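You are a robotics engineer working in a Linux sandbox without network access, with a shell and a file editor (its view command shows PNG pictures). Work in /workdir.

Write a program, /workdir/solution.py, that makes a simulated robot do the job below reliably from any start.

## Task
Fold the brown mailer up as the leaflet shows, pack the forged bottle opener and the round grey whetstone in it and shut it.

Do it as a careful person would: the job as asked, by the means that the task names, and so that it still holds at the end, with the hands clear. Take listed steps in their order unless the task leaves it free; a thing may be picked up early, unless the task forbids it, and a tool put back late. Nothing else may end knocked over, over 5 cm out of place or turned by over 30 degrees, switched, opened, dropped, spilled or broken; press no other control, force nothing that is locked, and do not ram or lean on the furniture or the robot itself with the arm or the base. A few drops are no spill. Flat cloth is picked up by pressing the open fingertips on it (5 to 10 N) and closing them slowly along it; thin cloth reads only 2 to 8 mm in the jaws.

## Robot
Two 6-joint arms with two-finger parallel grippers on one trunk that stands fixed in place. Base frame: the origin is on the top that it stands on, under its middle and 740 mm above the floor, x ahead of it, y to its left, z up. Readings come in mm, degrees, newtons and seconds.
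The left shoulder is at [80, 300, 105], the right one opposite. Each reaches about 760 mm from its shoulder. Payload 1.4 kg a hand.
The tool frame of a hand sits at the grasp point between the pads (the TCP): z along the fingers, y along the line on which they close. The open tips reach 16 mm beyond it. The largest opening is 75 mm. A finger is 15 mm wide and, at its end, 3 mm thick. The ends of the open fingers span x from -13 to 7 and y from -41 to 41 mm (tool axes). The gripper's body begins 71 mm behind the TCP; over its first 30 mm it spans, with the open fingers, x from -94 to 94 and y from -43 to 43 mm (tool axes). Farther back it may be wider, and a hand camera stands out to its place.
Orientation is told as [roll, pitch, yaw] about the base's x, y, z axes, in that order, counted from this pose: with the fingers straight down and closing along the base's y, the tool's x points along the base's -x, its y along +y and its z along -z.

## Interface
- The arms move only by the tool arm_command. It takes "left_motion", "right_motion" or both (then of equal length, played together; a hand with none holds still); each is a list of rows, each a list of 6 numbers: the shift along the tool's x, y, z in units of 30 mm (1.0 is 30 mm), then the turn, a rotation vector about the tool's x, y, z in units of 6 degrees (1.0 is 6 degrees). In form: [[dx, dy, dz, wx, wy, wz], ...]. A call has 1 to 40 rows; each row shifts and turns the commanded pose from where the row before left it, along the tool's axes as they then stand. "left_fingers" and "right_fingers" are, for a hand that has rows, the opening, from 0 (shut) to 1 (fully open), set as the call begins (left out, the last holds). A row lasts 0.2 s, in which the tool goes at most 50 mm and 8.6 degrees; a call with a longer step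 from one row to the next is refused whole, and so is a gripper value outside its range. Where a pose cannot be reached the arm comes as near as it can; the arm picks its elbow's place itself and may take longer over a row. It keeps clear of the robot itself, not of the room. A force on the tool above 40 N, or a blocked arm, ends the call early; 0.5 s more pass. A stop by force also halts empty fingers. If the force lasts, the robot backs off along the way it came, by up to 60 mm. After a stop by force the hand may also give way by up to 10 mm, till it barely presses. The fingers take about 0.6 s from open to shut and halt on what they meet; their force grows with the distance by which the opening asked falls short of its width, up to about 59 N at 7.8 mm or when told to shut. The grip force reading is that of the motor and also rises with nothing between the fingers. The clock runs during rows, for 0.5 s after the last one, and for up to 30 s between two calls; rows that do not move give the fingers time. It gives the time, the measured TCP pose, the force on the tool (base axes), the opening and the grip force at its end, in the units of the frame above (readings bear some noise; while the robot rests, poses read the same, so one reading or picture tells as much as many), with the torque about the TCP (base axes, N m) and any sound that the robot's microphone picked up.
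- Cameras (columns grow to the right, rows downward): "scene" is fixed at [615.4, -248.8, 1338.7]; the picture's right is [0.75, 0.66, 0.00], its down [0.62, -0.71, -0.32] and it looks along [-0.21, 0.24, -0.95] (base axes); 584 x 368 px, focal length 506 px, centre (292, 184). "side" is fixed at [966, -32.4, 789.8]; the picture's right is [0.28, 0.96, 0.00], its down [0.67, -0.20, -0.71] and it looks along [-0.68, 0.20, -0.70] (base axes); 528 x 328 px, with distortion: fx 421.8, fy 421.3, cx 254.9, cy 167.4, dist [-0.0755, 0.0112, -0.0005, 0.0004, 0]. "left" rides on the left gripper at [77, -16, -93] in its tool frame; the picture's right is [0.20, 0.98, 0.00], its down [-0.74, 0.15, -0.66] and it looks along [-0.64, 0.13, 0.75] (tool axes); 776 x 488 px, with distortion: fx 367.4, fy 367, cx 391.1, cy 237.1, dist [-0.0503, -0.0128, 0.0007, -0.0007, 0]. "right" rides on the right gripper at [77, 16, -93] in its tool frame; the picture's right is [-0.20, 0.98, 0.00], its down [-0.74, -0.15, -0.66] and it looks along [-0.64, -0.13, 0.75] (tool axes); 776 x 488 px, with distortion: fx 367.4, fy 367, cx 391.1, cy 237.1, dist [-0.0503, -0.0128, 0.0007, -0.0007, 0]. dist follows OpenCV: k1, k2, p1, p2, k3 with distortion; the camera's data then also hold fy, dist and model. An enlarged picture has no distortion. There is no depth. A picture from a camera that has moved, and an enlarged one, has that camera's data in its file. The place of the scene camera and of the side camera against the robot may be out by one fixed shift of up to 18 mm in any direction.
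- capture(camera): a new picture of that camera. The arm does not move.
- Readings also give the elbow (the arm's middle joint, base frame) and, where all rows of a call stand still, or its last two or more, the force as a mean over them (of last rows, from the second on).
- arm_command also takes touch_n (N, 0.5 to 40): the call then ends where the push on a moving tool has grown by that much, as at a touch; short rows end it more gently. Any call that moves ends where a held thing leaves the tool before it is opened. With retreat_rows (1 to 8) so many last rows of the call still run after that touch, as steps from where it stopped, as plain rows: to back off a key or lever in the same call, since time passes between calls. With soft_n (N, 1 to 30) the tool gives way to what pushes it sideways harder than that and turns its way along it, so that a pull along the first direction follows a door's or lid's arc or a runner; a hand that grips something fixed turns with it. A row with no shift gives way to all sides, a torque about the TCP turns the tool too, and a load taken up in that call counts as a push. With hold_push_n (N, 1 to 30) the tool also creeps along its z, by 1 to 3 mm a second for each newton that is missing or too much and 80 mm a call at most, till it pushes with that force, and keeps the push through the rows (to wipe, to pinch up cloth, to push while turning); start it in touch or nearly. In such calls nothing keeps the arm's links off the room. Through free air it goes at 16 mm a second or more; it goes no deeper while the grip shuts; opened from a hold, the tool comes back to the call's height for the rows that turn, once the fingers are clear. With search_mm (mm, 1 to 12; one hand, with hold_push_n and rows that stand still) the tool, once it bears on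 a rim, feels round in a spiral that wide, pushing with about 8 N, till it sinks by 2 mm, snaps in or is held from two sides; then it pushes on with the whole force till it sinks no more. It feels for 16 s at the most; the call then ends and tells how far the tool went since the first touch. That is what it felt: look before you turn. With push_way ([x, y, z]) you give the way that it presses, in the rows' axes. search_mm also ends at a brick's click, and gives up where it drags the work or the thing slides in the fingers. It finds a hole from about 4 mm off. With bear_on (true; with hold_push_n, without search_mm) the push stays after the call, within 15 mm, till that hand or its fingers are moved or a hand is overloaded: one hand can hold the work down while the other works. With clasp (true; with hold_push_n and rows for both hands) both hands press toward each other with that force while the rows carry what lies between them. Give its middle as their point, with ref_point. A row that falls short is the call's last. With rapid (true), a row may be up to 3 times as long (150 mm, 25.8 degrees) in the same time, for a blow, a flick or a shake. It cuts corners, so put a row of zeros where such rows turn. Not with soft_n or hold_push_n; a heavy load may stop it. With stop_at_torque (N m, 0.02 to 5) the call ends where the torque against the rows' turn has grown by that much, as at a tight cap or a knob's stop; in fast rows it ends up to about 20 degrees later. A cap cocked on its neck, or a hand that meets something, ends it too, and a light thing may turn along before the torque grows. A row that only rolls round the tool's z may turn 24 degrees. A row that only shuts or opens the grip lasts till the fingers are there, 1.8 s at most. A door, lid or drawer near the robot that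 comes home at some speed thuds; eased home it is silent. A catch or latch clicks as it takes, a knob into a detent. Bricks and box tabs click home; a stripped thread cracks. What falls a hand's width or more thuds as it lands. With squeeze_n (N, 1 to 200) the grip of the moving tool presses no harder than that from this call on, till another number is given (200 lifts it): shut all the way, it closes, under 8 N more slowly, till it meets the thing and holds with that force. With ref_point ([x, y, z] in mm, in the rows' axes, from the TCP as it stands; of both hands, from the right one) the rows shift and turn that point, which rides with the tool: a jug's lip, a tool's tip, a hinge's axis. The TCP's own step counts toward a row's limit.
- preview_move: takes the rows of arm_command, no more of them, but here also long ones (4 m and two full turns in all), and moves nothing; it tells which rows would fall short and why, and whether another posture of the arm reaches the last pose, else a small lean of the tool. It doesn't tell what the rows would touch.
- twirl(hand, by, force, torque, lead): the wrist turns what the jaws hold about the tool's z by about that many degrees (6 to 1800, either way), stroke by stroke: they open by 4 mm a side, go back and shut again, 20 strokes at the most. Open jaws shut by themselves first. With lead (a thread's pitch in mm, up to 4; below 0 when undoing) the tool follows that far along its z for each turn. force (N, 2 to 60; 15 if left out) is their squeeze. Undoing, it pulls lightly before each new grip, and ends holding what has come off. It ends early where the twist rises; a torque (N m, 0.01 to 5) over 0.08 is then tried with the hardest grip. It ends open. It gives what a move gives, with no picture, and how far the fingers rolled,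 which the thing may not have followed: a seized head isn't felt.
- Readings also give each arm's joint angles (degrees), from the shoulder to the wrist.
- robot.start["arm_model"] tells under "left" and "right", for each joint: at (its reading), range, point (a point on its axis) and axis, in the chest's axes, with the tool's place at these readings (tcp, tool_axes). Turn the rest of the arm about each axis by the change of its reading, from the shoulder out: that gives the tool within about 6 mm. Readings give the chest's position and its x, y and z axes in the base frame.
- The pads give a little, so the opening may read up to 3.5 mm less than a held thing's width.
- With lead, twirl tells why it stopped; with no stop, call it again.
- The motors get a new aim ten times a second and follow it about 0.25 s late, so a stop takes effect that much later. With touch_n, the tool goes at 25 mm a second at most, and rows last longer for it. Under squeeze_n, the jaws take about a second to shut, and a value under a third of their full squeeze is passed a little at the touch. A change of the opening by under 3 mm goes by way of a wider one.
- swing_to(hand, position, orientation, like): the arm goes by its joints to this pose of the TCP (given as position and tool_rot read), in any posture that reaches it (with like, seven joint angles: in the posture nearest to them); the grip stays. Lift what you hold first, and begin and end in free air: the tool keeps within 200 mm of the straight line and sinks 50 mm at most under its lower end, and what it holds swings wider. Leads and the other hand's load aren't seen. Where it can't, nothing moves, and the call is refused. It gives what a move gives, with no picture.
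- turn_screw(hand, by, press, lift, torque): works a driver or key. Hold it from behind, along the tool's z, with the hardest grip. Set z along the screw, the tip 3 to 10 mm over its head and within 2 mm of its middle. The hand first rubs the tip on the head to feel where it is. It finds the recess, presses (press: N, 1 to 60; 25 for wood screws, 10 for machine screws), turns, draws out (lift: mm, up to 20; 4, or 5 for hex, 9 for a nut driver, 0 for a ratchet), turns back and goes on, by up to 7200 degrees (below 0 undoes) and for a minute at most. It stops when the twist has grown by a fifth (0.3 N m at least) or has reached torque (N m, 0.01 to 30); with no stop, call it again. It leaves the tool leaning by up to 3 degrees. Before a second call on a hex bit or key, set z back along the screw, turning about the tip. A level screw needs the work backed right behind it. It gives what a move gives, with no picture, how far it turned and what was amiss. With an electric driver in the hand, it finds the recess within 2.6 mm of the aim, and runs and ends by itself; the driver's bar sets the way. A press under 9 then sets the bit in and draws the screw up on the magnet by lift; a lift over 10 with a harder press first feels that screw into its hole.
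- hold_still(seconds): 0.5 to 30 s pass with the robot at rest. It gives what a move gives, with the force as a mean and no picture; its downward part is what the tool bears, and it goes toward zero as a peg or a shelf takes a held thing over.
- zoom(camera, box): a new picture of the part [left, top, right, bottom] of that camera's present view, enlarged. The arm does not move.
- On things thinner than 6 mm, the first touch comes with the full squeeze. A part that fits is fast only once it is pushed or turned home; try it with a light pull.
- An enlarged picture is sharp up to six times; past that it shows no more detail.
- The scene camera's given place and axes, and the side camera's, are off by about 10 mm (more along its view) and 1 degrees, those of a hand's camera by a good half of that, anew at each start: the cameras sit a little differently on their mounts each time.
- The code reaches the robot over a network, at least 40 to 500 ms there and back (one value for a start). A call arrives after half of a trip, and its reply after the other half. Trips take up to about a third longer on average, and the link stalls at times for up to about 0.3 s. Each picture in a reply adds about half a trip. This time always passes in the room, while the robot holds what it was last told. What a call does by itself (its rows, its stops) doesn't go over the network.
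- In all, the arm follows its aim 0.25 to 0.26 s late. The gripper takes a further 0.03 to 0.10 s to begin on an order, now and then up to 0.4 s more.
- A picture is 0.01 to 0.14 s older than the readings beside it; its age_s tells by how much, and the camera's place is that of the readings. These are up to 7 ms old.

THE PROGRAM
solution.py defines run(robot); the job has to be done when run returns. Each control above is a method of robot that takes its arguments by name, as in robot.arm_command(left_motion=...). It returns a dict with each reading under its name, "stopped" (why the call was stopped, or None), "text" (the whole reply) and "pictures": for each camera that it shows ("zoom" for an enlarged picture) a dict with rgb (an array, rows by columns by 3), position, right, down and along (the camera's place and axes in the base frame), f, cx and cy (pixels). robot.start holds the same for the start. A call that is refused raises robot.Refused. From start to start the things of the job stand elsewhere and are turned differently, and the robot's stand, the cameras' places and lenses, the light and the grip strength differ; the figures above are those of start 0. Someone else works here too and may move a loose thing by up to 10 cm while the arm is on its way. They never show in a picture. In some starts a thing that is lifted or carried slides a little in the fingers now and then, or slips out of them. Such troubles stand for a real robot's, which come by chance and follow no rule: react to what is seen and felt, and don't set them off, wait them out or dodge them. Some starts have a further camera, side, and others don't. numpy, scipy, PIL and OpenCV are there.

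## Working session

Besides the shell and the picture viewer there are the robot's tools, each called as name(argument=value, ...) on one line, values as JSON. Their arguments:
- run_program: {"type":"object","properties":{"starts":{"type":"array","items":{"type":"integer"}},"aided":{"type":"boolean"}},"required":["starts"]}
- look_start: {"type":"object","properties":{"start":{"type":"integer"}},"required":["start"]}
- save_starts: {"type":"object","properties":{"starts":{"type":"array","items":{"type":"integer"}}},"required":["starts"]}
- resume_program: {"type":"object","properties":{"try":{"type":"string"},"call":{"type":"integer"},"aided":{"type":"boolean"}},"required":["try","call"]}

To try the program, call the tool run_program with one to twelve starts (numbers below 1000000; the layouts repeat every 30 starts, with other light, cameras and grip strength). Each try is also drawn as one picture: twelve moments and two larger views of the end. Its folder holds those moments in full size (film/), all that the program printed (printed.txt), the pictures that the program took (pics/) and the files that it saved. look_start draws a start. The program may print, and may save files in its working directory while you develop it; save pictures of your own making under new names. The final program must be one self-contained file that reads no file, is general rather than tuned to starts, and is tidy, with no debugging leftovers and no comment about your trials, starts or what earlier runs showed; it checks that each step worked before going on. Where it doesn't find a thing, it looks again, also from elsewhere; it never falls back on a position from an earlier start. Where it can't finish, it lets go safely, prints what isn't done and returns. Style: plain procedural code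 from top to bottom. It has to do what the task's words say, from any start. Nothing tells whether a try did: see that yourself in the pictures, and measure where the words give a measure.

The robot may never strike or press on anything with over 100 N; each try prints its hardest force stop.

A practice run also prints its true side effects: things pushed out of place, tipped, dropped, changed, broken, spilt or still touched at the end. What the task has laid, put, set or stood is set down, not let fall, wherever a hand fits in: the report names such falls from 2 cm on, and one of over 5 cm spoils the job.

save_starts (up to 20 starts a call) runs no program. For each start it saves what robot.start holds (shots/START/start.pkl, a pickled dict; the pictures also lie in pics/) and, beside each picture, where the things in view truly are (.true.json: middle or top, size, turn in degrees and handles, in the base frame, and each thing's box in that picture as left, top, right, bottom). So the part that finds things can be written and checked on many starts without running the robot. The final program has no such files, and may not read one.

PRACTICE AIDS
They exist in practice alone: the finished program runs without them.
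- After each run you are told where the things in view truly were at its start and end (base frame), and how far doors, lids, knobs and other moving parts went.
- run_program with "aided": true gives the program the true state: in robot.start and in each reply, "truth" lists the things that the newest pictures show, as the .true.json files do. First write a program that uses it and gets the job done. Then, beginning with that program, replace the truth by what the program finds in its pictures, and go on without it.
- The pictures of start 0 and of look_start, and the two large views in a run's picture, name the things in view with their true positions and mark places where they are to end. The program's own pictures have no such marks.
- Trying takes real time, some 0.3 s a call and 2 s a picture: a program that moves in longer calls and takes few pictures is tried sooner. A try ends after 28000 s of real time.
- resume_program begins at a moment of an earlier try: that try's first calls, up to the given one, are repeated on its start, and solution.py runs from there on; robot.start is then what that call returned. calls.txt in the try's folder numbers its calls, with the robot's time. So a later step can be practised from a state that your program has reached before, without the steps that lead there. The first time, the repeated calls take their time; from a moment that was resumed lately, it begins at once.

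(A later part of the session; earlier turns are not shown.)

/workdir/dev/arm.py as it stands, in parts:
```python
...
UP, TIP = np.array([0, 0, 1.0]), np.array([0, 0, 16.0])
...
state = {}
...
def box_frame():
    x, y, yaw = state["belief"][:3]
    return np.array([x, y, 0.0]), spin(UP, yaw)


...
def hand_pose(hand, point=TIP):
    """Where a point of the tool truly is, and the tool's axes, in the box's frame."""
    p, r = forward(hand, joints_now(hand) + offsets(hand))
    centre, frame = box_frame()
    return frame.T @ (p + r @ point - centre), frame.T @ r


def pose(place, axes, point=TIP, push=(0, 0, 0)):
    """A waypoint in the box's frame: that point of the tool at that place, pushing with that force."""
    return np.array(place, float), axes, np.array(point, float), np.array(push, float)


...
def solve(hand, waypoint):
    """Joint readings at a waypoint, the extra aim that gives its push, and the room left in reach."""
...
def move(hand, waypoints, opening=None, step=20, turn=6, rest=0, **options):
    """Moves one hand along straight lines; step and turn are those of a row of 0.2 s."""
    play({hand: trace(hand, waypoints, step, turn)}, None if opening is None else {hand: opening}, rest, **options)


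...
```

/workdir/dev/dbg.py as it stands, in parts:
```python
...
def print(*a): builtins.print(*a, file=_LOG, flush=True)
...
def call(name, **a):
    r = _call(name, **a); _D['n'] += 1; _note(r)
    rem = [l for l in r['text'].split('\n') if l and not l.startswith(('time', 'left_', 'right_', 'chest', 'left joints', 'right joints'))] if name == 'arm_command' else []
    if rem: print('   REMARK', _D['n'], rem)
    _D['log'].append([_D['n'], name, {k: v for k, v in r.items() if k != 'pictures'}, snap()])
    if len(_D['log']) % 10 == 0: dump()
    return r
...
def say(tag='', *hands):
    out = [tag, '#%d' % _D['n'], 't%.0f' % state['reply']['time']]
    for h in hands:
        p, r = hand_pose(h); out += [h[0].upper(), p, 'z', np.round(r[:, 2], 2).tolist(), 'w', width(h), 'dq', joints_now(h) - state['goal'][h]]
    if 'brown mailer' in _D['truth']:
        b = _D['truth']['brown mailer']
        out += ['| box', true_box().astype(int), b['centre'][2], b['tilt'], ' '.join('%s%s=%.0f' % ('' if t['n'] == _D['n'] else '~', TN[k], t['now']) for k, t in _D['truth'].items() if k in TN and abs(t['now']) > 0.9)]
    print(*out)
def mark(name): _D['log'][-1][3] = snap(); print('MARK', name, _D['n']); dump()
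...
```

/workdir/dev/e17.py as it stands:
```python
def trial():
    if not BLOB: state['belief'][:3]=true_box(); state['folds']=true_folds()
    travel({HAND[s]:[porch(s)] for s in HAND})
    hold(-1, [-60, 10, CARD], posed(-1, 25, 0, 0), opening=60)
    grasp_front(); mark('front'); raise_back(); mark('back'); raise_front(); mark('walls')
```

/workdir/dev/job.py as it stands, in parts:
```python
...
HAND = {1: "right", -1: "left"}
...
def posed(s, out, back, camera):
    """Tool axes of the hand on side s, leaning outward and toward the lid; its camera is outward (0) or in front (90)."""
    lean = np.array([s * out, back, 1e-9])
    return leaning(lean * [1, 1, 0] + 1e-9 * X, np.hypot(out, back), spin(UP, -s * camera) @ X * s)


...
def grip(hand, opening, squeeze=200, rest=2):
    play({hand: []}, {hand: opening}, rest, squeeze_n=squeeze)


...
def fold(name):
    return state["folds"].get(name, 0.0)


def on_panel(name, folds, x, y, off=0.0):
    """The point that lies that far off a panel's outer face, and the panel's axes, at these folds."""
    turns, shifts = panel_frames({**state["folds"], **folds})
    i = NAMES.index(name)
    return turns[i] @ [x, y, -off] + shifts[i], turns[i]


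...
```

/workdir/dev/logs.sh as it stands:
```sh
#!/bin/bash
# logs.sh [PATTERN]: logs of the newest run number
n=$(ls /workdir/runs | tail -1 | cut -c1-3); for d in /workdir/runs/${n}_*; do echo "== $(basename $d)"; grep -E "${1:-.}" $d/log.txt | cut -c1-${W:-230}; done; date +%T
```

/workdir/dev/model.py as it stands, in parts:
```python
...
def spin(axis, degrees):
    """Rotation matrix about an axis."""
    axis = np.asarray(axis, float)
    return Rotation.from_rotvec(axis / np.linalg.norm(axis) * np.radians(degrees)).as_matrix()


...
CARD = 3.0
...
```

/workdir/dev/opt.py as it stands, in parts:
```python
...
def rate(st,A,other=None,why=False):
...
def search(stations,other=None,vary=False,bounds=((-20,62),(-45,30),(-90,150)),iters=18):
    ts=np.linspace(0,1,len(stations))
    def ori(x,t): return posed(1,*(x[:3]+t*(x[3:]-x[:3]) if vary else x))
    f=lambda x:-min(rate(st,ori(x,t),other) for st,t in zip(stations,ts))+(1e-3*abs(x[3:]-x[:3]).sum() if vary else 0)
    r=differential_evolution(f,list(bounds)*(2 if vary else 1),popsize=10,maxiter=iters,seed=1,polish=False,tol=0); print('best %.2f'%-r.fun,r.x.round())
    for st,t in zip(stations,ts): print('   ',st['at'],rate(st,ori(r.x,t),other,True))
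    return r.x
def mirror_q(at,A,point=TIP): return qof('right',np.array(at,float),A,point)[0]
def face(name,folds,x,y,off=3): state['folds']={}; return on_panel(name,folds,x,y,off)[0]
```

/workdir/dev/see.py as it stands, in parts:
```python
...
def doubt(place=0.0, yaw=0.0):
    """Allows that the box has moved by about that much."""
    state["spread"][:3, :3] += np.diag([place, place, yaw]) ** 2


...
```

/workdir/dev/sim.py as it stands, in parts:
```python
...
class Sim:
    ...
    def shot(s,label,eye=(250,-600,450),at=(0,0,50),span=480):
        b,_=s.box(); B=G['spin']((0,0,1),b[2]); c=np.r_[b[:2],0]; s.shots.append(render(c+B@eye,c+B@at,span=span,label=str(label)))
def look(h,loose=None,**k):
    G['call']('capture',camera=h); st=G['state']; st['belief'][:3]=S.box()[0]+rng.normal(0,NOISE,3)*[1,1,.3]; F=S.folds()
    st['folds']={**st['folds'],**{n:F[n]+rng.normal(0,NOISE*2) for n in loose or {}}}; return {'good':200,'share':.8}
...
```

```bash
cd /workdir; W=250 dev/logs.sh
```

```text
== 032_start26
   look left 102 good 414 0.84 chg [ 0.5 -0.2  0.8 -0.  -6.3 -1.8] box [232.6   2.3 -90.1] dq [ 1.1 -0.9  1.6 -0.8  1.7  1.7] 
   look right 105 good 336 0.62 chg [-0.1 -0.5  0.4  1.9 -2.3 -2.3] box [232.7   2.5 -90.1] dq [-0.6  0.1  1.1  1.6 -0.   0.8] front=23(0)
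met #106 t134 R [ 34.1 -82.3  14.7] z [-0.5, 0.24, -0.84] w 40.0 dq [ 0.  -0.   0.4 -0.3  0.7 -0.2] | box [239   4 -90] 2.0 0 front=23
drawn #107 t136 R [ 34.1 -70.1  35.8] z [-0.58, 0.22, -0.79] w 39.8 dq [ 0.3 -0.3  0.3  0.2  0.9 -0.1] | box [240   3 -89] 2.0 0 front=43
drawn #108 t138 R [ 45.4 -45.6  46.5] z [-0.71, 0.15, -0.69] w 40.2 dq [ 0.7 -0.6  0.8  1.6 -0.5  0.3] | box [250  -1 -83] 2.0 0 front=58
   look right 109 FAILED
drawn #109 t138 R [ 45.4 -45.6  46.5] z [-0.71, 0.15, -0.69] w 40.2 dq [ 0.7 -0.6  0.8  1.6 -0.5  0.3] | box [250  -1 -83] 2.0 0 front=58
MARK front 110
gripped #112 t142 R [ 38.8 -55.3  42.1] z [-0.76, 0.15, -0.64] w 3.3 dq [-0.1 -1.7 -0.4  0.7  0.1 -2.5] | box [249   1 -85] 2.0 0 front=70
   look left 115 good 397 0.81 chg [  0.4  -1.3  -0.1   2.2 -11.5   1.5] box [237.3   3.2 -91.1] dq [ 1.6 -1.4  2.4 -0.8  0.9  0.3] 
dragged #117 t151 R [ 30.  -11.6 128.1] z [-0.77, -0.01, -0.64] w 2.4 dq [-0.5  0.2  0.6 -6.6  3.3 -2.2] L [-79.8  78.3   5.9] z [0.55, -0.29, -0.78] w 0.0 dq [-1.4 -1.4 -1.5 -4.9  2.1 -1.4] | box [266   4 -90] 51.0 36 front=54 back=6 back ear-=2
cranked #118 t154 R [ 39.   82.3 132.6] z [-0.76, -0.33, -0.56] w 2.4 dq [-0.3 -0.3  1.3  0.9 -3.  -1.1] L [-81.1  92.5  -7.7] z [0.52, -0.24, -0.82] w 0.0 dq [-1.1 -0.6 -0.6 -9.4  5.  -2. ] | box [317   1 -87] 53.0 62 front=57 back=-5 back ear-=2
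left #119 t158 R [ 38.2  91.7 129.1] z [-0.76, -0.31, -0.57] w 2.4 dq [-0.4 -0.1  1.  -1.1 -1.8 -1.5] | box [325   1 -87] 46.0 67 front=49 back=-2 back ear-=2
over #120 t159 R [ 48.3 119.6  95.5] z [-0.72, -0.37, -0.59] w 2.4 dq [-0.6  1.3  2.2 -2.3  2.3 -1.5] | box [344 -17 -88] 8.0 77 front=46 back=-1 outer-=2 back ear-=2
over #121 t160 R [ 50.4 137.5  77.9] z [-0.69, -0.4, -0.6] w 2.4 dq [ 0.   0.7  2.6 -3.1  4.6 -1.1] | box [353 -23 -88] -10.0 85 front=39 back=-1 outer-=1 back ear-=2
over #122 t161 R [ 51.  146.4  63.3] z [-0.69, -0.42, -0.59] w 2.4 dq [ 0.2  1.   2.5 -1.9  4.5 -1.2] | box [360 -24 -87] -24.0 86 front=39 back=-1 outer-=1 back ear-=2
flat #123 t166 R [ 33.5 -50.   47.9] z [-0.77, 0.18, -0.62] w 2.4 dq [-0.1 -1.3 -0.8 -1.1  1.4 -0.3] | box [256  -1 -91] 3.0 1 front=74 back ear-=1
   look left 125 good 157 0.40 chg [-0.8 -0.4  1.4 -5.5 -2.6 -1.4] box [236.8  -1.3 -92.1] dq [ 1.4 -1.5  2.8 -0.9  0.3  0.7] 
free #128 t174 | box [256  -1 -91] 2.0 0 front=42 back ear-=1
   look right 129 FAILED
free #129 t174 | box [256  -1 -91] 2.0 0 front=42 back ear-=1
MARK back 129
   REMARK 131 ['stops so far: 1, the hardest at 40 N', 'stopped in row 14 (right hand): the force on the tool passed its limit at 40 N (the readings are from after the stop); the commanded pose is now the measured one']
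^^^^^^^^^^^^^^^^^^^^^^^^^^^^^^^^^^^^^^^^^^^^^^^^^^^^^^^^^^^^^^^^^^^^^^^^^^^^^^^^^^^^^^^^^^^^^^^^^^^^^^^^^^
  File "solution.py", line 435, in move
    play({hand: trace(hand, waypoints, step, turn)}, None if opening is None else {hand: opening}, rest, **options)
    ~~~~^^^^^^^^^^^^^^^^^^^^^^^^^^^^^^^^^^^^^^^^^^^^^^^^^^^^^^^^^^^^^^^^^^^^^^^^^^^^^^^^^^^^^^^^^^^^^^^^^^^^^^^^^^^
  File "solution.py", line 430, in play
    raise Stuck("a move was stopped: %s" % (reply["stopped"] or "out of reach"))
<run_path>.Stuck: a move was stopped: stopped in row 14 (right hand): the force on the tool passed its limit at 40 N (the readings are from after the stop); the commanded pose is now the measured one
18:30:48
```

```bash
cd /workdir; cat > dev/fold.py <<'E'


def porch(s, camera=45):
    """Where the hand on side s waits and looks, clear of the flaps."""
    return pose([190 * s, -5, 95], posed(s, 18, -8, camera))


def withdraw(s, shift, *way, end=True):
    """Takes a hand off the card by a shift, then along that way to its porch."""
    hand = HAND[s]
    place, axes = hand_pose(hand)
    ease = [pose(place, axes, push=-3 * UP), pose(place + 3 * UP, axes)] if state["extra"][hand].any() else []
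    move(hand, ease + [pose(place + shift, axes), *way] + [porch(s)] * end, step=25, turn=8)


def hold(s, place, axes, force=20, way=(), up=70, loose=None):
    """Presses the mailer on the table with a hand's shut fingers."""
    place = np.array(place, float)
    move(HAND[s], [*way, pose(place + up * UP, axes), pose(place + 22 * UP, axes)], 0, step=25, turn=8)
    doubt(3, 1.5)
    look(HAND[s], loose)
    move(HAND[s], [pose(place + 5 * UP, axes), pose(place - UP, axes)] + [pose(place - UP, axes, push=-k * force * UP) for k in (0.4, 0.7, 1)], step=8)


def behind_front(angle, out, push=0.0, away=0.0, up=0.0, opening=40):
    """The right hand's nearer finger on the front wall: at its edge while it is low, then on its outer face."""
    axes = spin(X, 15) @ posed(1, out, 0, 0)
    depth = np.clip(58.6 * np.sin(np.radians(angle)) - 4, 4, 15) if angle < 75 else 0
    place = on_panel("front", {"front": angle}, 25, -111.1 + 14 * (angle >= 75))[0]
    point = [0, -np.sign(axes[1, 1]) * opening / 2, 16 - depth]
    return pose(place - away * Y + up * UP, axes, point, push * spin(-X, angle - 90 if angle > 90 else -(90 - angle) / 3) @ Y)


def grasp_front():
    """Draws the front wall upright and takes it between the right hand's fingers."""
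    angle = fold("front")
    move("right", [behind_front(angle, 30, away=12, up=60), behind_front(angle, 30, away=12, up=14)], 40)
    doubt(2, 1)
    look("right", {"front": 5})
    angle = fold("front")
    move("right", [behind_front(angle, 30, away=9), behind_front(angle, 30, 1)], step=6); say("met", "right")
    for angles in (np.arange(angle, 50, 8), (54, 64, 74, 88)):
        move("right", [behind_front(a, 24 + a / 4, 2.5) for a in angles], step=6); say("drawn", "right")
    move("right", [behind_front(88, 46, opening=12)], 12)
    move("right", [cranked(0, -10)], step=10)
    grip("right", 0); say("gripped", "right")
    state["folds"]["front"] = 80


def cranked(back, roll, slid=0.0, press=0.0, drive=0.0, away=0.0):
    """The right hand on the front wall, with the base swung up about the back crease; it rolls as far as it can."""
    base, axes = spin(-X, back), posed(1, 48, 0, 0)
    for less in range(25):
        turn = spin(-X, roll - less)
        place = [25, 52.5 - slid, CARD / 2] + base @ Y * -105 + turn @ (32 * UP - away * axes[:, 2])
        waypoint = pose(place, turn @ axes, push=base @ (press * Y + drive * UP))
        if solve("right", waypoint)[2] > 1.5:
            break
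    return waypoint


def raise_front():
    """Folds the front wall well past upright with a fingertip, so that it stays standing."""
    angle = fold("front")
    move("right", [behind_front(angle, 30, away=12, up=40), behind_front(angle, 30, away=8)], 40)
    move("right", [behind_front(a, 30, 3) for a in np.arange(angle, 130, 10)] + [behind_front(142, 30, 4)], step=10); say("over", "right"); shot("front", (500, -100, 200))
    move("right", [behind_front(a, 30) for a in (125, 100, 76)] + [behind_front(76, 30, away=6, up=40)], step=15)
    state["folds"]["front"] = 82
    look("right", {"front": 8}); say("front", "right")


def raise_back():
    """Creases the back wall: with it flat on the table, the base is swung right over it by the front wall."""
    withdraw(-1, [-20, 20, 30], end=False)
    move("right", [cranked(0, 4, 40, 0, -1)], step=10); say("nearer", "right")
    state["belief"][:2] -= 40 * box_frame()[1][:2, 1]
    state["folds"]["front"] = 94
    doubt(4, 2)
    hold(-1, [-50, 82, CARD], posed(-1, 33, 28, 8), 16, up=30)
    move("right", [cranked(back, 4 + back / 5, 0, back / 18, 0.5 + back / 40) for back in range(8, 109, 10)], step=14); say("cranked", "right", "left"); shot("cranked", (500, -100, 200))
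    withdraw(-1, [-25, 22, 15], pose([-215, 140, 80], posed(-1, 30, 15, 8)), pose([-260, 110, 130], posed(-1, 25, 0, 8)), end=False); say("left", "right")
    for back, roll in ((120, 32), (132, 39), (143, 45)):
        move("right", [cranked(back, roll, 0, 5, back / 32)], step=12); say("over", "right")
    shot("over", (500, -100, 200))
    move("right", [cranked(back, 4 + back / 4.5) for back in (126, 110, 90, 70, 50, 30, 15, 0)], step=16); say("flat", "right"); shot("flat", (500, -100, 200))
    move("right", [cranked(0, -10, -40, 0, -1)], step=10)
    state["belief"][:2] += 40 * box_frame()[1][:2, 1]
    state["folds"].update(back=80, front=80)
    doubt(4, 2)
    hold(-1, [-15, 15, CARD], posed(-1, 36, -8, 0), way=[porch(-1)], up=90, loose={"back": 8, "lid": 4})
    grip("right", 30)
    move("right", [cranked(0, -12, away=65)]); say("free")
    state["folds"].update(front=55)
    look("right", {"front": 25, "back": 8}); say("free"); shot("free", (500, -100, 200))
E
sed -i 's/hold(-1, \[-60, 10, CARD\], posed(-1, 25, 0, 0), opening=60)/hold(-1, [0, 25, CARD], posed(-1, 34, 12, 0))/' dev/e17.py
python3 dev/build.py e17; MT=.27 python3 dev/sim.py 230 4 -90 front=22 | cut -c1-250
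```

```text
met #7 t14 R [ 18.  -87.7  12.1] z [-0.5, 0.22, -0.84] w 40.1 dq [ 0.  -0.1 -0.1  0.  -0.1  0.1] | box [230   3 -89] 1 0 front=15 lid=-1
drawn #8 t17 R [ 16.  -72.4  38.9] z [-0.59, 0.2, -0.78] w 40.2 dq [ 0.1 -0.3 -0.2  0.4 -0.4  0.2] | box [230   3 -90] 1 0 front=46 lid=-1
drawn #9 t20 R [ 18.6 -37.7  55.5] z [-0.74, 0.17, -0.65] w 40.2 dq [ 0.2  0.1 -0.1 -1.3 -0.9  0.3] | box [232   1 -88] 1 0 front=84 lid=-1
gripped #12 t25 R [ 18.5 -56.7  39.9] z [-0.77, 0.11, -0.63] w 2.6 dq [-0.2 -0.2 -0.3 -1.4 -1.  -0.8] | box [232   1 -89] 1 0 front=79 lid=-1
MARK front 12
nearer #14 t29 R [ 19.  -83.4  40.3] z [-0.76, -0.02, -0.65] w 2.6 dq [-0.1 -0.2 -0.4 -1.5  0.8 -0.4] | box [197   0 -90] 1 0 front=92
cranked #18 t39 R [ 16.8 100.8 137.2] z [-0.77, -0.29, -0.57] w 2.5 dq [ 0.2 -0.  -0.4 -1.6 -2.   0.7] L [-47.4  82.7   6. ] z [0.54, -0.44, -0.72] w 0 dq [-0.1 -0.3 -0.3  0.2 -0.8 -0. ] | box [263  -2 -88] 52 106 front=9 back=106
left #19 t43 R [ 20.9 101.7 134.8] z [-0.76, -0.29, -0.58] w 2.5 dq [-0.2  0.2 -0.7 -0.6 -1.3  0.3] | box [263  -5 -89] 51 108 front=7 back=108
over #20 t44 R [ 23.6 126.1 117.9] z [-0.75, -0.35, -0.56] w 2.4 dq [-0.3  0.3  0.1 -1.1 -0.6 -0.1] | box [270  -8 -89] 44 126 front=-4 back=126
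over #21 t46 R [ 25.4 137.9 102.3] z [-0.74, -0.44, -0.51] w 2.0 dq [ 0.1  0.5  0.4  0.9 -0.6  0.2] | box [271  -9 -90] 38 136 front=-5 back=136
over #22 t47 R [ 26.2 149.6  91.7] z [-0.74, -0.48, -0.47] w 2.5 dq [ 0.   0.2  0.3  2.2 -0.8  1. ] | box [274  -8 -91] 39 147 front=-10 back=139 lid=8 back ear+=-2 back ear-=-2
flat #23 t52 R [ 21.  -48.4  38. ] z [-0.76, -0.04, -0.65] w 2.6 dq [ 0.  -0.2 -0.3 -0.8 -0.1 -0.2] | box [196  -5 -89] 1 0 front=93 back=67 lid=-2
free #29 t66 | box [242  -9 -90] 1 0 front=52 back=73 lid=-2
free #30 t66 | box [242  -9 -90] 1 0 ~front=52 ~back=73 ~lid=-2
MARK back 30
   SIM HIT {'left rail/right finger-1 4': 24.7}
over #32 t72 R [ 16.2 -38.4  41.9] z [-0.55, 0.07, -0.84] w 38.8 dq [ 3.  -2.6 -0.1  4.3 -7.5 -3.7] | box [272   2 -87] 1 0 front=53 back=73 lid=-2
   SIM HIT {'left rail/right finger-1 4': 24.5}
front #34 t75 R [ 32.6 -83.3  89.5] z [-0.49, 0.25, -0.84] w 40.0 dq [-0.   0.   0.  -0.1 -0.  -0. ] | box [272   1 -87] 1 0 ~front=51 ~back=73 ~lid=-2
MARK walls 34
 sim 75 s, real 11 s
```

```bash
cd /workdir; sed -i "s/; raise_front(); mark('walls')//" dev/e17.py; python3 dev/build.py e17 030_start26:prised 030_start17:prised 030_start3:prised
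```

```text
030_start26 call 99 capture
030_start17 call 99 capture
030_start3 call 105 capture
```

resume_program(try="030_start26", call=99, aided=true)

```text
start 26: the program ran to its end; ended at 177 s after 30 calls; force stops 0; side effects: post box is still touched; picture: runs/033_start26/film.png
truly, at the start (base frame, mm): brown mailer middle [181.0, 28.0, 2.0], turned 66.0 degrees; forged bottle opener middle [218.0, -428.0, 9.0], turned -115.0 degrees; brown mailer inside top [177.0, 30.0, 3.0], turned 66.0 degrees; round grey whetstone middle [204.0, 360.0, 9.0], turned 132.0 degrees; brown mailer right inner wall middle [260.0, 204.0, 2.0], turned to 0.0 degrees (shut 90.0, open 0.0); brown mailer right wall top middle [247.0, 175.0, 2.0], turned to 0.0 degrees (shut 90.0, open 0.0); brown mailer right front ear middle [302.0, 103.0, 2.0], turned to -0.0 degrees (shut 90.0, open 0.0); brown mailer right outer wall middle [233.0, 145.0, 2.0], turned to -0.0 degrees (shut 90.0, open 0.0); brown mailer right back ear middle [155.0, 169.0, 2.0], turned to 0.0 degrees (shut 90.0, open 0.0); brown mailer front wall middle [255.0, -5.0, 2.0], turned to -0.0 degrees (shut 90.0, open 0.0); brown mailer right lid wing middle [77.0, 194.0, 2.0], turned to 0.0 degrees (shut 90.0, open 0.0); brown mailer left front ear middle [206.0, -112.0, 2.0], turned to -0.0 degrees (shut 90.0, open 0.0); brown mailer left inner wall middle [101.0, -148.0, 2.0], turned to 0.0 degrees (shut 90.0, open 0.0); brown mailer back wall middle [106.0, 62.0, 2.0], turned to -0.0 degrees (shut 90.0, open 0.0); brown mailer left wall top middle [115.0, -118.0, 2.0], turned to 0.0 degrees (shut 90.0, open 0.0); brown mailer left outer wall middle [128.0, -89.0, 2.0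], turned to -0.0 degrees (shut 90.0, open 0.0)
truly, at the end (base frame, mm): brown mailer middle [247.0, 2.0, 2.0], turned -90.0 degrees; forged bottle opener middle [218.0, -428.0, 9.0], turned -115.0 degrees; brown mailer inside top [251.0, 2.0, 3.0], turned -90.0 degrees; round grey whetstone middle [204.0, 360.0, 9.0], turned 132.0 degrees; brown mailer back wall middle [315.0, 2.0, 26.0], turned to 57.3 degrees (shut 90.0, open 0.0); brown mailer right front ear middle [174.0, -116.0, 21.0], turned to 0.2 degrees (shut 90.0, open 0.0); brown mailer front wall middle [173.0, 2.0, 22.0], turned to 44.6 degrees (shut 90.0, open 0.0); brown mailer left outer wall middle [246.0, 130.0, 2.0], turned to 0.7 degrees (shut 90.0, open 0.0); brown mailer left back ear middle [314.0, 120.0, 25.0], turned to 0.2 degrees (shut 90.0, open 0.0); brown mailer left front ear middle [174.0, 120.0, 21.0], turned to 0.4 degrees (shut 90.0, open 0.0); brown mailer right outer wall middle [247.0, -126.0, 2.0], turned to 0.2 degrees (shut 90.0, open 0.0); brown mailer lid middle [358.0, 3.0, 94.0], turned to 0.2 degrees (shut 90.0, open 0.0); brown mailer left wall top middle [246.0, 163.0, 2.0], turned to 0.3 degrees (shut 90.0, open 0.0); brown mailer right wall top middle [247.0, -159.0, 2.0], turned to 0.5 degrees (shut 90.0, open 0.0); brown mailer left lid wing middle [358.0, 111.0, 94.0], turned to 0.4 degrees (shut 90.0, open 0.0); brown mailer right back ear middle [315.0, -115.0, 25.0], turned to -0.0 degrees (shut 90.0, open 0.0)
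truly, parts that move: brown mailer right inner wall turns from 90 (shut) to 0 (open) degrees: 0 at the start, 0 to 0.1 on the way, 0 at the end; brown mailer right wall top turns from 90 (shut) to 0 (open) degrees: 0 at the start, 0 to 0.6 on the way, 0.5 at the end; brown mailer right front ear turns from 90 (shut) to 0 (open) degrees: -0 at the start, -0 to 0.2 on the way, 0.2 at the end; brown mailer right outer wall turns from 90 (shut) to 0 (open) degrees: -0 at the start, -0.6 to 0.8 on the way, 0.2 at the end; brown mailer right back ear turns from 90 (shut) to 0 (open) degrees: 0 at the start, -0.2 to 0.3 on the way, -0 at the end; brown mailer front wall turns from 90 (shut) to 0 (open) degrees: -0 at the start, -0 to 91.5 on the way, 44.6 at the end; brown mailer right lid wing turns from 90 (shut) to 0 (open) degrees: 0 at the start, 0 to 0.3 on the way, 0.3 at the end; brown mailer left front ear turns from 90 (shut) to 0 (open) degrees: -0 at the start, -0 to 0.4 on the way, 0.4 at the end
```

```bash
cd /workdir; W=250 dev/logs.sh
```

```text
== 033_start26
   look left 102 good 331 0.84 chg [ 0.4 -0.1  1.  -0.2 -4.9 -2.2] box [231.8   2.9 -90.5] dq [ 1.1 -0.7  1.4 -0.5  1.6  1.3] 
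   look right 105 good 234 0.48 chg [-0.2 -0.3 -0.4 -0.3 -1.9 -2. ] box [232.7   2.4 -90.1] dq [-0.5  0.1  1.1  1.5 -0.   0.8] front=23(1)
met #106 t134 R [ 19.5 -82.6  14.2] z [-0.49, 0.23, -0.84] w 39.9 dq [-0.  -0.   0.4 -0.2  0.5 -0.4] | box [239   4 -89] 2.0 0 front=23
drawn #107 t136 R [ 18.3 -71.2  35.9] z [-0.58, 0.21, -0.78] w 40.2 dq [ 0.1 -0.4  0.5 -0.   0.2 -0.3] | box [239   4 -89] 2.0 0 front=44
drawn #108 t139 R [ 20.5 -43.2  54.9] z [-0.74, 0.15, -0.66] w 40.5 dq [ 0.5 -0.7  0.1 -0.4 -1.6  0.5] | box [239   4 -89] 2.0 0 front=77
gripped #111 t142 R [ 23.1 -58.9  35.3] z [-0.75, 0.11, -0.65] w 2.6 dq [ 0.1 -0.3  0.1 -0.5 -0.3  0.1] | box [239   4 -89] 2.0 0 front=79
MARK front 111
nearer #113 t145 R [ 21.8 -81.3  36.5] z [-0.76, -0.01, -0.65] w 2.6 dq [-0.1 -0.3  0.2 -1.7  1.7 -0.9] | box [211   3 -90] 2.0 0 front=90
   look left 115 good 270 0.63 chg [ 0.2 -1.3  0.9  1.4 -8.   0.1] box [200.2   3.  -91.6] dq [ 1.  -0.4  1.1 -0.7  0.9  0.5] 
cranked #117 t154 R [ 24.7  81.9 131.6] z [-0.74, -0.34, -0.58] w 2.6 dq [ 0.7 -0.2  0.9  2.1 -1.8  1.1] L [-52.4  83.5   1.7] z [0.52, -0.44, -0.73] w 0.0 dq [-0.2 -0.2  0.1  0.1  0.6 -0.3] | box [265   3 -89] 54.0 91 front=30 back=91 outer-=2
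left #118 t158 R [ 26.8  85.  131.5] z [-0.74, -0.33, -0.58] w 2.6 dq [ 0.1 -0.2  0.9  2.  -1.8  1.1] | box [269   0 -90] 54.0 90 front=31 back=90 outer-=1
over #119 t159 R [ 26.9 108.  127.2] z [-0.75, -0.39, -0.54] w 2.6 dq [-0.  -0.7  0.8  2.5 -2.   1.7] | box [280   0 -91] 53.0 100 front=28 back=100
over #120 t160 R [ 26.9 129.5 119.5] z [-0.75, -0.44, -0.49] w 2.6 dq [-0.1 -1.3  0.5  3.4 -2.1  1.5] | box [290   0 -91] 51.0 110 front=25 back=110
over #121 t161 R [ 26.  155.1  92.7] z [-0.76, -0.48, -0.45] w 2.6 dq [-0.5 -0.4  0.9  0.8 -1.6  1.3] | box [298   0 -92] 38.0 136 front=3 back=136
flat #122 t166 R [ 20.8 -49.4  39.7] z [-0.76, -0.05, -0.65] w 2.6 dq [-0.1 -0.5 -0.3 -0.6 -0.7 -0.1] | box [207   6 -90] 3.0 2 front=92 back=57
   look left 125 good 198 0.65 chg [ 0.4  1.2 -0.1  0.   1.3 -1.8] box [239.6   4.5 -91.7] dq [ 1.  -0.1  0.9  0.1  1.5 -0.2] back=80(8) lid=0(4)
free #128 t177 | box [247   2 -90] 2.0 0 front=45 back=57
   look right 129 good 230 0.36 chg [ 0.2 -0.1 -0.6 -1.3 -5.3  1.7] box [243.6   5.3 -90.9] dq [-0.6  0.5  0.6  1.6  0.   0.8] front=44(1) back=75(1)
free #129 t177 | box [247   2 -90] 2.0 0 front=45 back=57
MARK back 129
18:34:49
```

```bash
cd /workdir; cat > dev/e18.py <<'E'
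def trial():
    move("right", [cranked(146, 45, 0, 5, 5)], step=12); say("over", "right")
    call("hold_still", seconds=5); say('held')
    move("right", [cranked(back, 4 + back / 4.5) for back in (126, 110, 90, 70, 50, 30, 15, 0)], step=16); say("flat", "right")
    call("hold_still", seconds=5); say('held')
    call("hold_still", seconds=25); say('held')
E
python3 dev/build.py e18 033_start26:120
```

```text
033_start26 call 120 arm_command
```

resume_program(try="033_start26", call=120, aided=true)

```text
start 26: the program ran to its end; ended at 203 s after 5 calls; force stops 0; side effects: post box front is still touched; picture: runs/034_start26/film.png
truly, at the start (base frame, mm): brown mailer middle [181.0, 28.0, 2.0], turned 66.0 degrees; forged bottle opener middle [218.0, -428.0, 9.0], turned -115.0 degrees; brown mailer inside top [177.0, 30.0, 3.0], turned 66.0 degrees; round grey whetstone middle [204.0, 360.0, 9.0], turned 132.0 degrees; brown mailer right inner wall middle [260.0, 204.0, 2.0], turned to 0.0 degrees (shut 90.0, open 0.0); brown mailer right wall top middle [247.0, 175.0, 2.0], turned to 0.0 degrees (shut 90.0, open 0.0); brown mailer right front ear middle [302.0, 103.0, 2.0], turned to -0.0 degrees (shut 90.0, open 0.0); brown mailer right outer wall middle [233.0, 145.0, 2.0], turned to -0.0 degrees (shut 90.0, open 0.0); brown mailer right back ear middle [155.0, 169.0, 2.0], turned to 0.0 degrees (shut 90.0, open 0.0); brown mailer front wall middle [255.0, -5.0, 2.0], turned to -0.0 degrees (shut 90.0, open 0.0); brown mailer right lid wing middle [77.0, 194.0, 2.0], turned to 0.0 degrees (shut 90.0, open 0.0); brown mailer left front ear middle [206.0, -112.0, 2.0], turned to -0.0 degrees (shut 90.0, open 0.0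); brown mailer left inner wall middle [101.0, -148.0, 2.0], turned to 0.0 degrees (shut 90.0, open 0.0); brown mailer back wall middle [106.0, 62.0, 2.0], turned to -0.0 degrees (shut 90.0, open 0.0); brown mailer left wall top middle [115.0, -118.0, 2.0], turned to 0.0 degrees (shut 90.0, open 0.0); brown mailer left outer wall middle [128.0, -89.0, 2.0], turned to -0.0 degrees (shut 90.0, open 0.0)
truly, at the end (base frame, mm): brown mailer middle [208.0, 6.0, 3.0], turned -90.0 degrees; forged bottle opener middle [218.0, -428.0, 9.0], turned -115.0 degrees; brown mailer inside top [212.0, 6.0, 4.0], turned -90.0 degrees; round grey whetstone middle [204.0, 360.0, 9.0], turned 132.0 degrees; brown mailer front wall middle [157.0, 7.0, 33.0], turned to 91.4 degrees (shut 90.0, open 0.0); brown mailer right front ear middle [156.0, -111.0, 32.0], turned to 0.2 degrees (shut 90.0, open 0.0); brown mailer right outer wall middle [207.0, -122.0, 3.0], turned to 0.2 degrees (shut 90.0, open 0.0); brown mailer back wall middle [272.0, 6.0, 29.0], turned to 68.0 degrees (shut 90.0, open 0.0); brown mailer right back ear middle [271.0, -112.0, 27.0], turned to -0.0 degrees (shut 90.0, open 0.0); brown mailer right wall top middle [207.0, -154.0, 3.0], turned to 0.5 degrees (shut 90.0, open 0.0); brown mailer left front ear middle [158.0, 125.0, 32.0], turned to 0.4 degrees (shut 90.0, open 0.0); brown mailer lid middle [303.0, 6.0, 103.0], turned to 0.3 degrees (shut 90.0, open 0.0); brown mailer left lid wing middle [304.0, 114.0, 103.0], turned to 0.3 degrees (shut 90.0, open 0.0); brown mailer right lid wing middle [303.0, -103.0, 103.0], turned to 0.2 degrees (shut 90.0, open 0.0); brown mailer right inner wall middle [207.0, -187.0, 3.0], turned to 0.0 degrees (shut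 90.0, open 0.0); brown mailer left outer wall middle [209.0, 134.0, 3.0], turned to 0.5 degrees (shut 90.0, open 0.0)
truly, parts that move: brown mailer right inner wall turns from 90 (shut) to 0 (open) degrees: 0 at the start, 0 to 0.1 on the way, 0 at the end; brown mailer right wall top turns from 90 (shut) to 0 (open) degrees: 0 at the start, 0 to 0.6 on the way, 0.5 at the end; brown mailer right front ear turns from 90 (shut) to 0 (open) degrees: -0 at the start, -0 to 0.2 on the way, 0.2 at the end; brown mailer right outer wall turns from 90 (shut) to 0 (open) degrees: -0 at the start, -1.9 to 0.8 on the way, 0.2 at the end; brown mailer right back ear turns from 90 (shut) to 0 (open) degrees: 0 at the start, -0.3 to 0.3 on the way, -0 at the end; brown mailer front wall turns from 90 (shut) to 0 (open) degrees: -0 at the start, -0 to 91.4 on the way, 91.4 at the end; brown mailer right lid wing turns from 90 (shut) to 0 (open) degrees: 0 at the start, 0 to 0.3 on the way, 0.2 at the end; brown mailer left front ear turns from 90 (shut) to 0 (open) degrees: -0 at the start, -0 to 0.4 on the way, 0.4 at the end
```

```bash
cd /workdir; W=250 dev/logs.sh; tail -3 runs/033_start26/calls.txt
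```

```text
== 034_start26
over #121 t161 R [ 26.2 155.5  90.7] z [-0.76, -0.47, -0.45] w 2.6 dq [-0.5 -0.8  1.5  0.9 -2.2  1.4] | box [297   0 -92] 38.0 138 outer+=-2 front=1 back=137
held #122 t167 | box [297   0 -92] 38.0 138 outer+=-2 front=1 back=137
flat #123 t172 R [ 20.  -48.9  39.6] z [-0.76, -0.05, -0.65] w 2.6 dq [-0.  -0.3 -0.3 -0.9 -0.5 -0.1] | box [208   6 -91] 3.0 2 front=91 back=68
held #124 t177 | box [208   6 -90] 3.0 2 front=91 back=68
held #125 t203 | box [208   6 -90] 3.0 1 front=91 back=68
18:37:45
127 175.3 s arm_command
128 176.7 s arm_command
129 176.8 s capture
```

```bash
cd /workdir; grep -h -oE "(front|back|outer.|ear.|lid|inner.)=1[0-9][0-9]" runs/0[0-2]*/log.txt runs/0[0-2]*/printed.txt 2>/dev/null | sort | uniq -c | sort -k2 | tail; grep -lE "=1[34][0-9]" runs/0[0-2]*/log.txt runs/0[0-2]*/printed.txt
cat > dev/e18.py <<'E'
def trial():
    move("right", [cranked(150, 45, 0, 5, 7)], step=12); say("over", "right")
    call("hold_still", seconds=25); say('held')
    move("right", [cranked(back, 4 + back / 4.5) for back in (126, 110, 90, 70, 50, 30, 15, 0)], step=16); say("flat", "right")
    move("right", [cranked(0, -10, -40, 0, -1)], step=10)
    state["belief"][:2] += 40 * box_frame()[1][:2, 1]
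    state["folds"].update(back=72, front=80)
    doubt(4, 2)
    hold(-1, [-60, 22, CARD], posed(-1, 30, -3, 0), way=[porch(-1)], up=90, loose={"back": 8, "lid": 4})
    grip("right", 30)
    move("right", [cranked(0, -12, away=65)]); say("free")
    state["folds"].update(front=45)
    look("right", {"front": 10, "back": 8}); say("free"); mark('back')
    angle = fold("front")
    move("right", [behind_front(angle, 30, away=12, up=40), behind_front(angle, 30, away=8)], 40)
    move("right", [behind_front(a, 30, 2) for a in np.arange(angle, 130, 10)] + [behind_front(142, 30, 4)], step=10); say("over", "right")
    call("hold_still", seconds=12); say('held')
    move("right", [behind_front(a, 30) for a in (125, 100, 70)] + [behind_front(70, 30, away=6, up=40)], step=15)
    state["folds"]["front"] = 78
    look("right", {"front": 8}); say("front", "right"); mark('walls')
E
python3 dev/build.py e18 033_start26:120
```

```text
033_start26 call 120 arm_command
```

resume_program(try="033_start26", call=120, aided=true)

```text
start 26: the program ran to its end; ended at 223 s after 15 calls; force stops 0; side effects: post box is still touched; picture: runs/035_start26/film.png
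truly, at the start (base frame, mm): brown mailer middle [181.0, 28.0, 2.0], turned 66.0 degrees; forged bottle opener middle [218.0, -428.0, 9.0], turned -115.0 degrees; brown mailer inside top [177.0, 30.0, 3.0], turned 66.0 degrees; round grey whetstone middle [204.0, 360.0, 9.0], turned 132.0 degrees; brown mailer right inner wall middle [260.0, 204.0, 2.0], turned to 0.0 degrees (shut 90.0, open 0.0); brown mailer right wall top middle [247.0, 175.0, 2.0], turned to 0.0 degrees (shut 90.0, open 0.0); brown mailer right front ear middle [302.0, 103.0, 2.0], turned to -0.0 degrees (shut 90.0, open 0.0); brown mailer right outer wall middle [233.0, 145.0, 2.0], turned to -0.0 degrees (shut 90.0, open 0.0); brown mailer right back ear middle [155.0, 169.0, 2.0], turned to 0.0 degrees (shut 90.0, open 0.0); brown mailer front wall middle [255.0, -5.0, 2.0], turned to -0.0 degrees (shut 90.0, open 0.0); brown mailer right lid wing middle [77.0, 194.0, 2.0], turned to 0.0 degrees (shut 90.0, open 0.0); brown mailer left front ear middle [206.0, -112.0, 2.0], turned to -0.0 degrees (shut 90.0, open 0.0); brown mailer left inner wall middle [101.0, -148.0, 2.0], turned to 0.0 degrees (shut 90.0, open 0.0); brown mailer back wall middle [106.0, 62.0, 2.0], turned to -0.0 degrees (shut 90.0, open 0.0); brown mailer left wall top middle [115.0, -118.0, 2.0], turned to 0.0 degrees (shut 90.0, open 0.0); brown mailer left outer wall middle [128.0, -89.0, 2.0], turned to -0.0 degrees (shut 90.0, open 0.0)
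truly, at the end (base frame, mm): brown mailer middle [248.0, 2.0, 2.0], turned -89.0 degrees; forged bottle opener middle [218.0, -428.0, 9.0], turned -115.0 degrees; brown mailer inside top [252.0, 3.0, 3.0], turned -89.0 degrees; round grey whetstone middle [204.0, 360.0, 9.0], turned 132.0 degrees; brown mailer left outer wall middle [245.0, 130.0, 2.0], turned to 0.1 degrees (shut 90.0, open 0.0); brown mailer left back ear middle [306.0, 122.0, 28.0], turned to 0.4 degrees (shut 90.0, open 0.0); brown mailer front wall middle [190.0, 1.0, 30.0], turned to 80.3 degrees (shut 90.0, open 0.0); brown mailer back wall middle [310.0, 4.0, 30.0], turned to 71.2 degrees (shut 90.0, open 0.0); brown mailer left front ear middle [187.0, 119.0, 29.0], turned to -1.3 degrees (shut 90.0, open 0.0); brown mailer left wall top middle [244.0, 163.0, 2.0], turned to 0.2 degrees (shut 90.0, open 0.0); brown mailer left lid wing middle [333.0, 113.0, 106.0], turned to 0.4 degrees (shut 90.0, open 0.0); brown mailer right front ear middle [193.0, -117.0, 29.0], turned to -1.3 degrees (shut 90.0, open 0.0); brown mailer left inner wall middle [243.0, 195.0, 2.0], turned to 0.0 degrees (shut 90.0, open 0.0); brown mailer lid middle [336.0, 5.0, 106.0], turned to 0.3 degrees (shut 90.0, open 0.0); brown mailer right outer wall middle [251.0, -126.0, 2.0], turned to 0.0 degrees (shut 90.0, open 0.0); brown mailer right back ear middle [312.0, -114.0, 28.0], turned to 0.1 degrees (shut 90.0, open 0.0)
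truly, parts that move: brown mailer right inner wall turns from 90 (shut) to 0 (open) degrees: 0 at the start, 0 to 0.1 on the way, 0.1 at the end; brown mailer right wall top turns from 90 (shut) to 0 (open) degrees: 0 at the start, 0 to 0.5 on the way, 0.5 at the end; brown mailer right front ear turns from 90 (shut) to 0 (open) degrees: -0 at the start, -2.2 to 0.2 on the way, -1.3 at the end; brown mailer right outer wall turns from 90 (shut) to 0 (open) degrees: -0 at the start, -2.4 to 0.8 on the way, 0 at the end; brown mailer right back ear turns from 90 (shut) to 0 (open) degrees: 0 at the start, -3.1 to 0.3 on the way, 0.1 at the end; brown mailer front wall turns from 90 (shut) to 0 (open) degrees: -0 at the start, -6.4 to 135.5 on the way, 80.3 at the end; brown mailer right lid wing turns from 90 (shut) to 0 (open) degrees: 0 at the start, 0 to 0.3 on the way, 0.2 at the end; brown mailer left front ear turns from 90 (shut) to 0 (open) degrees: -0 at the start, -2.2 to 0.4 on the way, -1.3 at the end
```

```bash
cd /workdir; W=250 dev/logs.sh
```

```text
== 035_start26
over #121 t162 R [ 26.9 163.2  86.6] z [-0.76, -0.47, -0.45] w 2.6 dq [-0.6 -1.2  1.1  0.6 -1.6  1.6] | box [301   0 -92] 38.0 143 outer+=-2 back ear+=-1 front=-4 back=138 lid=5
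held #122 t187 | box [302   0 -92] 38.0 145 outer+=-2 back ear+=-3 front=-6 back=139 lid=4
flat #123 t192 R [ 18.6 -48.2  41.6] z [-0.76, -0.04, -0.64] w 2.6 dq [ 0.3 -0.7 -0.3 -1.2  0.  -0.2] | box [209   8 -90] 4.0 3 front=89 back=71
   look left 126 good 223 0.55 chg [ 1.   0.5  0.2 -1.1  1.8 -2.2] box [239.    4.2 -92. ] dq [ 0.9 -0.5  1.7 -1.   1.6 -0.2] back=71(1) lid=-0(2)
free #129 t202 | box [247   3 -89] 2.0 0 front=43 back=71
   look right 130 good 373 0.58 chg [-0.   0.3 -1.4 -3.9 -5.   0.7] box [243.1   2.5 -91. ] dq [-0.6  0.5  0.8  1.1  0.   1.3] front=44(1) back=71(1)
free #130 t202 | box [247   3 -89] 2.0 0 front=43 back=71
MARK back 130
over #132 t208 R [22.4 -5.5 34.9] z [-0.52, 0.2, -0.83] w 39.7 dq [ 0.2 -0.4  0.4 -0.2 -1.8  0.2] | box [248   2 -89] 2.0 0 front=135 back=71
held #133 t220 | box [248   2 -89] 2.0 0 front ear-=-2 front ear+=-2 front=136 back=71
   look right 135 good 227 0.51 chg [ 0.1 -0.1 -1.7 -2.1 -0.6 -1.2] box [243.7   3.1 -90.9] dq [-0.7  0.7  0.9  0.8  0.3  2. ] front=79(1)
front #135 t223 R [ 19.5 -57.8  87.9] z [-0.5, 0.24, -0.83] w 39.6 dq [ 0.1 -0.9  0.9 -0.5  0.2  0.3] | box [248   2 -89] 2.0 0 front ear-=-1 front ear+=-1 front=80 back=71
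MARK walls 135
18:41:05
```

```bash
cd /workdir; cat > tmp/o5.py <<'E'
exec(open('/workdir/dev/opt.py').read())
other=mirror_q([10,0,3],posed(1,30,0,0))
W={'front':80,'back':71}
def stations(name,sy,W,r=38,h=22):
    out=[]
    for a in(-10,35,70,105,140):
        F={**W,name:a}; out.append(dict(at=face(name,F,95.2+r,sy*(52.5+h),4),folds=F))
    return out
for name,sy,Wx in(('front ear+',-1,W),('back ear+',1,{**W,'front ear+':78}),('back ear+',1,W),('front ear+',-1,{**W,'back ear+':78})):
    print(name,Wx); search(stations(name,sy,Wx),other,vary=True,iters=25)
E
time python3 tmp/o5.py
```

```text
front ear+ {'front': 80, 'back': 71}
best 0.36 [ 31. -35. -23.  58.  -9.  68.]
    [131.7 -68.2  21.1] f-1/front ear+=0.6 self right stalk/right link1=0.7 reach=1.8
    [129.5 -39.3  26.2] self right stalk/right link1=1.6 reach=1.6 f-1/front ear+=1.7
    [113.4 -23.   29. ] cam/table=1.3 self right cam/right plate=1.4 f+1/front ear+=2.0
    [ 90.7 -18.8  29.8] cam/table=1.6 self right cam/right plate=1.8 reach=2.4
    [ 69.6 -28.1  28.1] f+1/front ear+=1.6 reach=2.2 f+1/front=2.5
back ear+ {'front': 80, 'back': 71, 'front ear+': 78}
best 0.11 [ 61. -26.  98.  42. -17.  34.]
    [131.7  71.   18.4] f+1/back ear+=0.3 rail/inner+=0.9 rail/table=1.2
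    [129.5  43.3  27.9] f+1/back ear+=1.0 reach=2.4 cam/table=2.5
    [113.4  27.7  33.3] cam/table=2.3 reach=2.7 f-1/wing+=3.6
    [90.7 23.6 34.7] rail/wing+=1.4 cam/table=2.4 f+1/front ear+=3.2
    [69.6 32.6 31.6] self right railA/left railA=0.9 rail/wing+=1.4 rail/lid=1.6
back ear+ {'front': 80, 'back': 71}
best 0.21 [ 61. -33. 112.  44. -33. 126.]
    [131.7  71.   18.4] f-1/back ear+=0.4 rail/inner+=0.5 rail/table=0.7
    [129.5  43.3  27.9] reach=0.7 f+1/back ear+=0.7 rail/inner+=2.0
    [113.4  27.7  33.3] reach=0.4 f+1/back ear+=2.1 rail/table=3.4
    [90.7 23.6 34.7] reach=0.7 rail/front ear+=2.9 cam/front=3.6
    [69.6 32.6 31.6] reach=1.4 f+1/wing+=2.4 rail/front ear+=2.7
front ear+ {'front': 80, 'back': 71, 'back ear+': 78}
best 0.54 [ 21. -42. -35.  48.  -6.  52.]
    [131.7 -68.2  21.1] self right fingA/right plate=0.8 f-1/front ear+=1.2 reach=3.0
    [129.5 -39.3  26.2] f-1/front ear+=1.9 self right stalk/right link1=2.0 reach=2.4
    [113.4 -23.   29. ] f-1/front ear+=0.7 self right stalk/right link1=2.4 reach=2.9
    [ 90.7 -18.8  29.8] f+1/front ear+=1.6 self right cam/right plate=2.6 cam/table=2.8
    [ 69.6 -28.1  28.1] f+1/front ear+=1.9 f+1/front=2.3 self right railA/left railA=2.5
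real	1m8.065s
user	1m8.068s
sys	0m0.064s
```

```bash
cd /workdir; cat > tmp/o5.py <<'E'
exec(open('/workdir/dev/opt.py').read())
other=mirror_q([-10,0,3],posed(1,32,0,0)); other=mirror_q([15,0,3],posed(1,32,0,0))
W={'front':80,'back':71}
def stations(name,sy,W,r=39,h=20):
    out=[]
    for a in(0,35,70,105,140):
        F={**W,name:a}; out.append(dict(at=face(name,F,95.2+r,sy*(52.5+h),7 if a else 16),folds=F))
    return out
for name,sy,Wx,cands in(('front ear+',-1,W,[((48,-12,117),(48,-12,117)),((45,-20,125),(48,-5,100)),((42,-15,110),(45,-5,90))]),('back ear+',1,{**W,'front ear+':78},[((56,-5,90),(45,-15,30)),((58,0,85),(48,-20,45)),((58,5,70),(50,-22,60))])):
  for a,b in cands:
    print(name,a,b)
    for st,t in zip(stations(name,sy,Wx),np.linspace(0,1,5)): print('   ',st['at'],rate(st,posed(1,*(np.array(a)*(1-t)+t*np.array(b))),other,True))
E
time python3 tmp/o5.py
```

```text
front ear+ (48, -12, 117) (48, -12, 117)
    [134.2 -73.2  18.2] reach=0.8 self right wmotor/right link1=1.4 f+1/front ear+=2.4
    [132.  -40.8  23.9] reach=1.7 rail/table=3.1 self right stalk/right link1=3.6
    [116.5 -22.7  27.1] reach=2.2 rail/table=3.4 self right stalk/right link1=5.4
    [ 93.3 -16.7  28.1] reach=2.3 rail/table=3.5 self right fingB/right plate=6.8
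    [ 70.8 -24.9  26.7] reach=2.1 f-1/front=3.3 rail/table=3.3
front ear+ (45, -20, 125) (48, -5, 100)
    [134.2 -73.2  18.2] self right wmotor/right link1=-0.2 reach=0.1 rail/table=2.8
    [132.  -40.8  23.9] reach=1.3 self right wmotor/right link1=3.2 rail/table=3.6
    [116.5 -22.7  27.1] reach=2.3 rail/table=4.2 self right stalk/right link1=5.3
    [ 93.3 -16.7  28.1] rail/wing+=2.2 reach=3.1 rail/table=4.5
    [ 70.8 -24.9  26.7] rail/wing+=1.8 f-1/back ear+=2.6 reach=3.4
front ear+ (42, -15, 110) (45, -5, 90)
    [134.2 -73.2  18.2] reach=1.1 self right wmotor/right link1=1.5 f+1/front ear+=1.9
    [132.  -40.8  23.9] f+1/front ear+=2.2 reach=2.3 self right stalk/right link1=3.6
    [116.5 -22.7  27.1] reach=3.1 self right stalk/right link1=4.7 rail/table=5.5
    [ 93.3 -16.7  28.1] rail/wing+=2.4 reach=3.7 rail/table=5.6
    [ 70.8 -24.9  26.7] rail/wing+=2.0 f-1/back ear+=3.0 reach=3.9
back ear+ (56, -5, 90) (45, -15, 30)
    [134.2  75.6  14.7] rail/table=2.5 f-1/back ear+=2.6 reach=5.5
    [132.   44.4  25.4] f+1/back ear+=2.1 rail/wing+=3.2 rail/table=4.0
    [116.5  27.1  31.4] f+1/wing+=1.7 cam/table=3.4 self right stalk/right link1=3.9
    [93.3 21.3 33.4] rail/wing+=0.6 cam/table=2.7 f+1/front ear+=4.0
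    [70.8 29.2 30.7] rail/wing+=1.6 rail/lid=1.8 cam/inner+=1.9
back ear+ (58, 0, 85) (48, -20, 45)
    [134.2  75.6  14.7] rail/table=2.2 f+1/back ear+=3.0 rail/inner+=3.1
    [132.   44.4  25.4] f+1/back ear+=2.3 rail/table=3.6 f+1/wing+=3.7
    [116.5  27.1  31.4] f+1/wing+=1.9 cam/table=3.5 self right stalk/right link1=3.8
    [93.3 21.3 33.4] f-1/wing+=0.9 cam/table=2.6 reach=3.7
    [70.8 29.2 30.7] rail/wing+=0.9 cam/table=1.6 cam/inner+=1.7
back ear+ (58, 5, 70) (50, -22, 60)
    [134.2  75.6  14.7] rail/table=2.2 f+1/back ear+=3.4 reach=5.0
    [132.   44.4  25.4] f+1/back ear+=2.6 rail/wing+=2.9 rail/table=3.6
    [116.5  27.1  31.4] f+1/wing+=1.8 cam/table=3.5 self right stalk/right link1=3.9
    [93.3 21.3 33.4] f-1/wing+=1.2 cam/table=2.9 reach=3.5
    [70.8 29.2 30.7] rail/wing+=0.5 cam/table=1.9 f+1/front ear+=2.4
real	0m1.064s
user	0m1.140s
sys	0m0.062s
```

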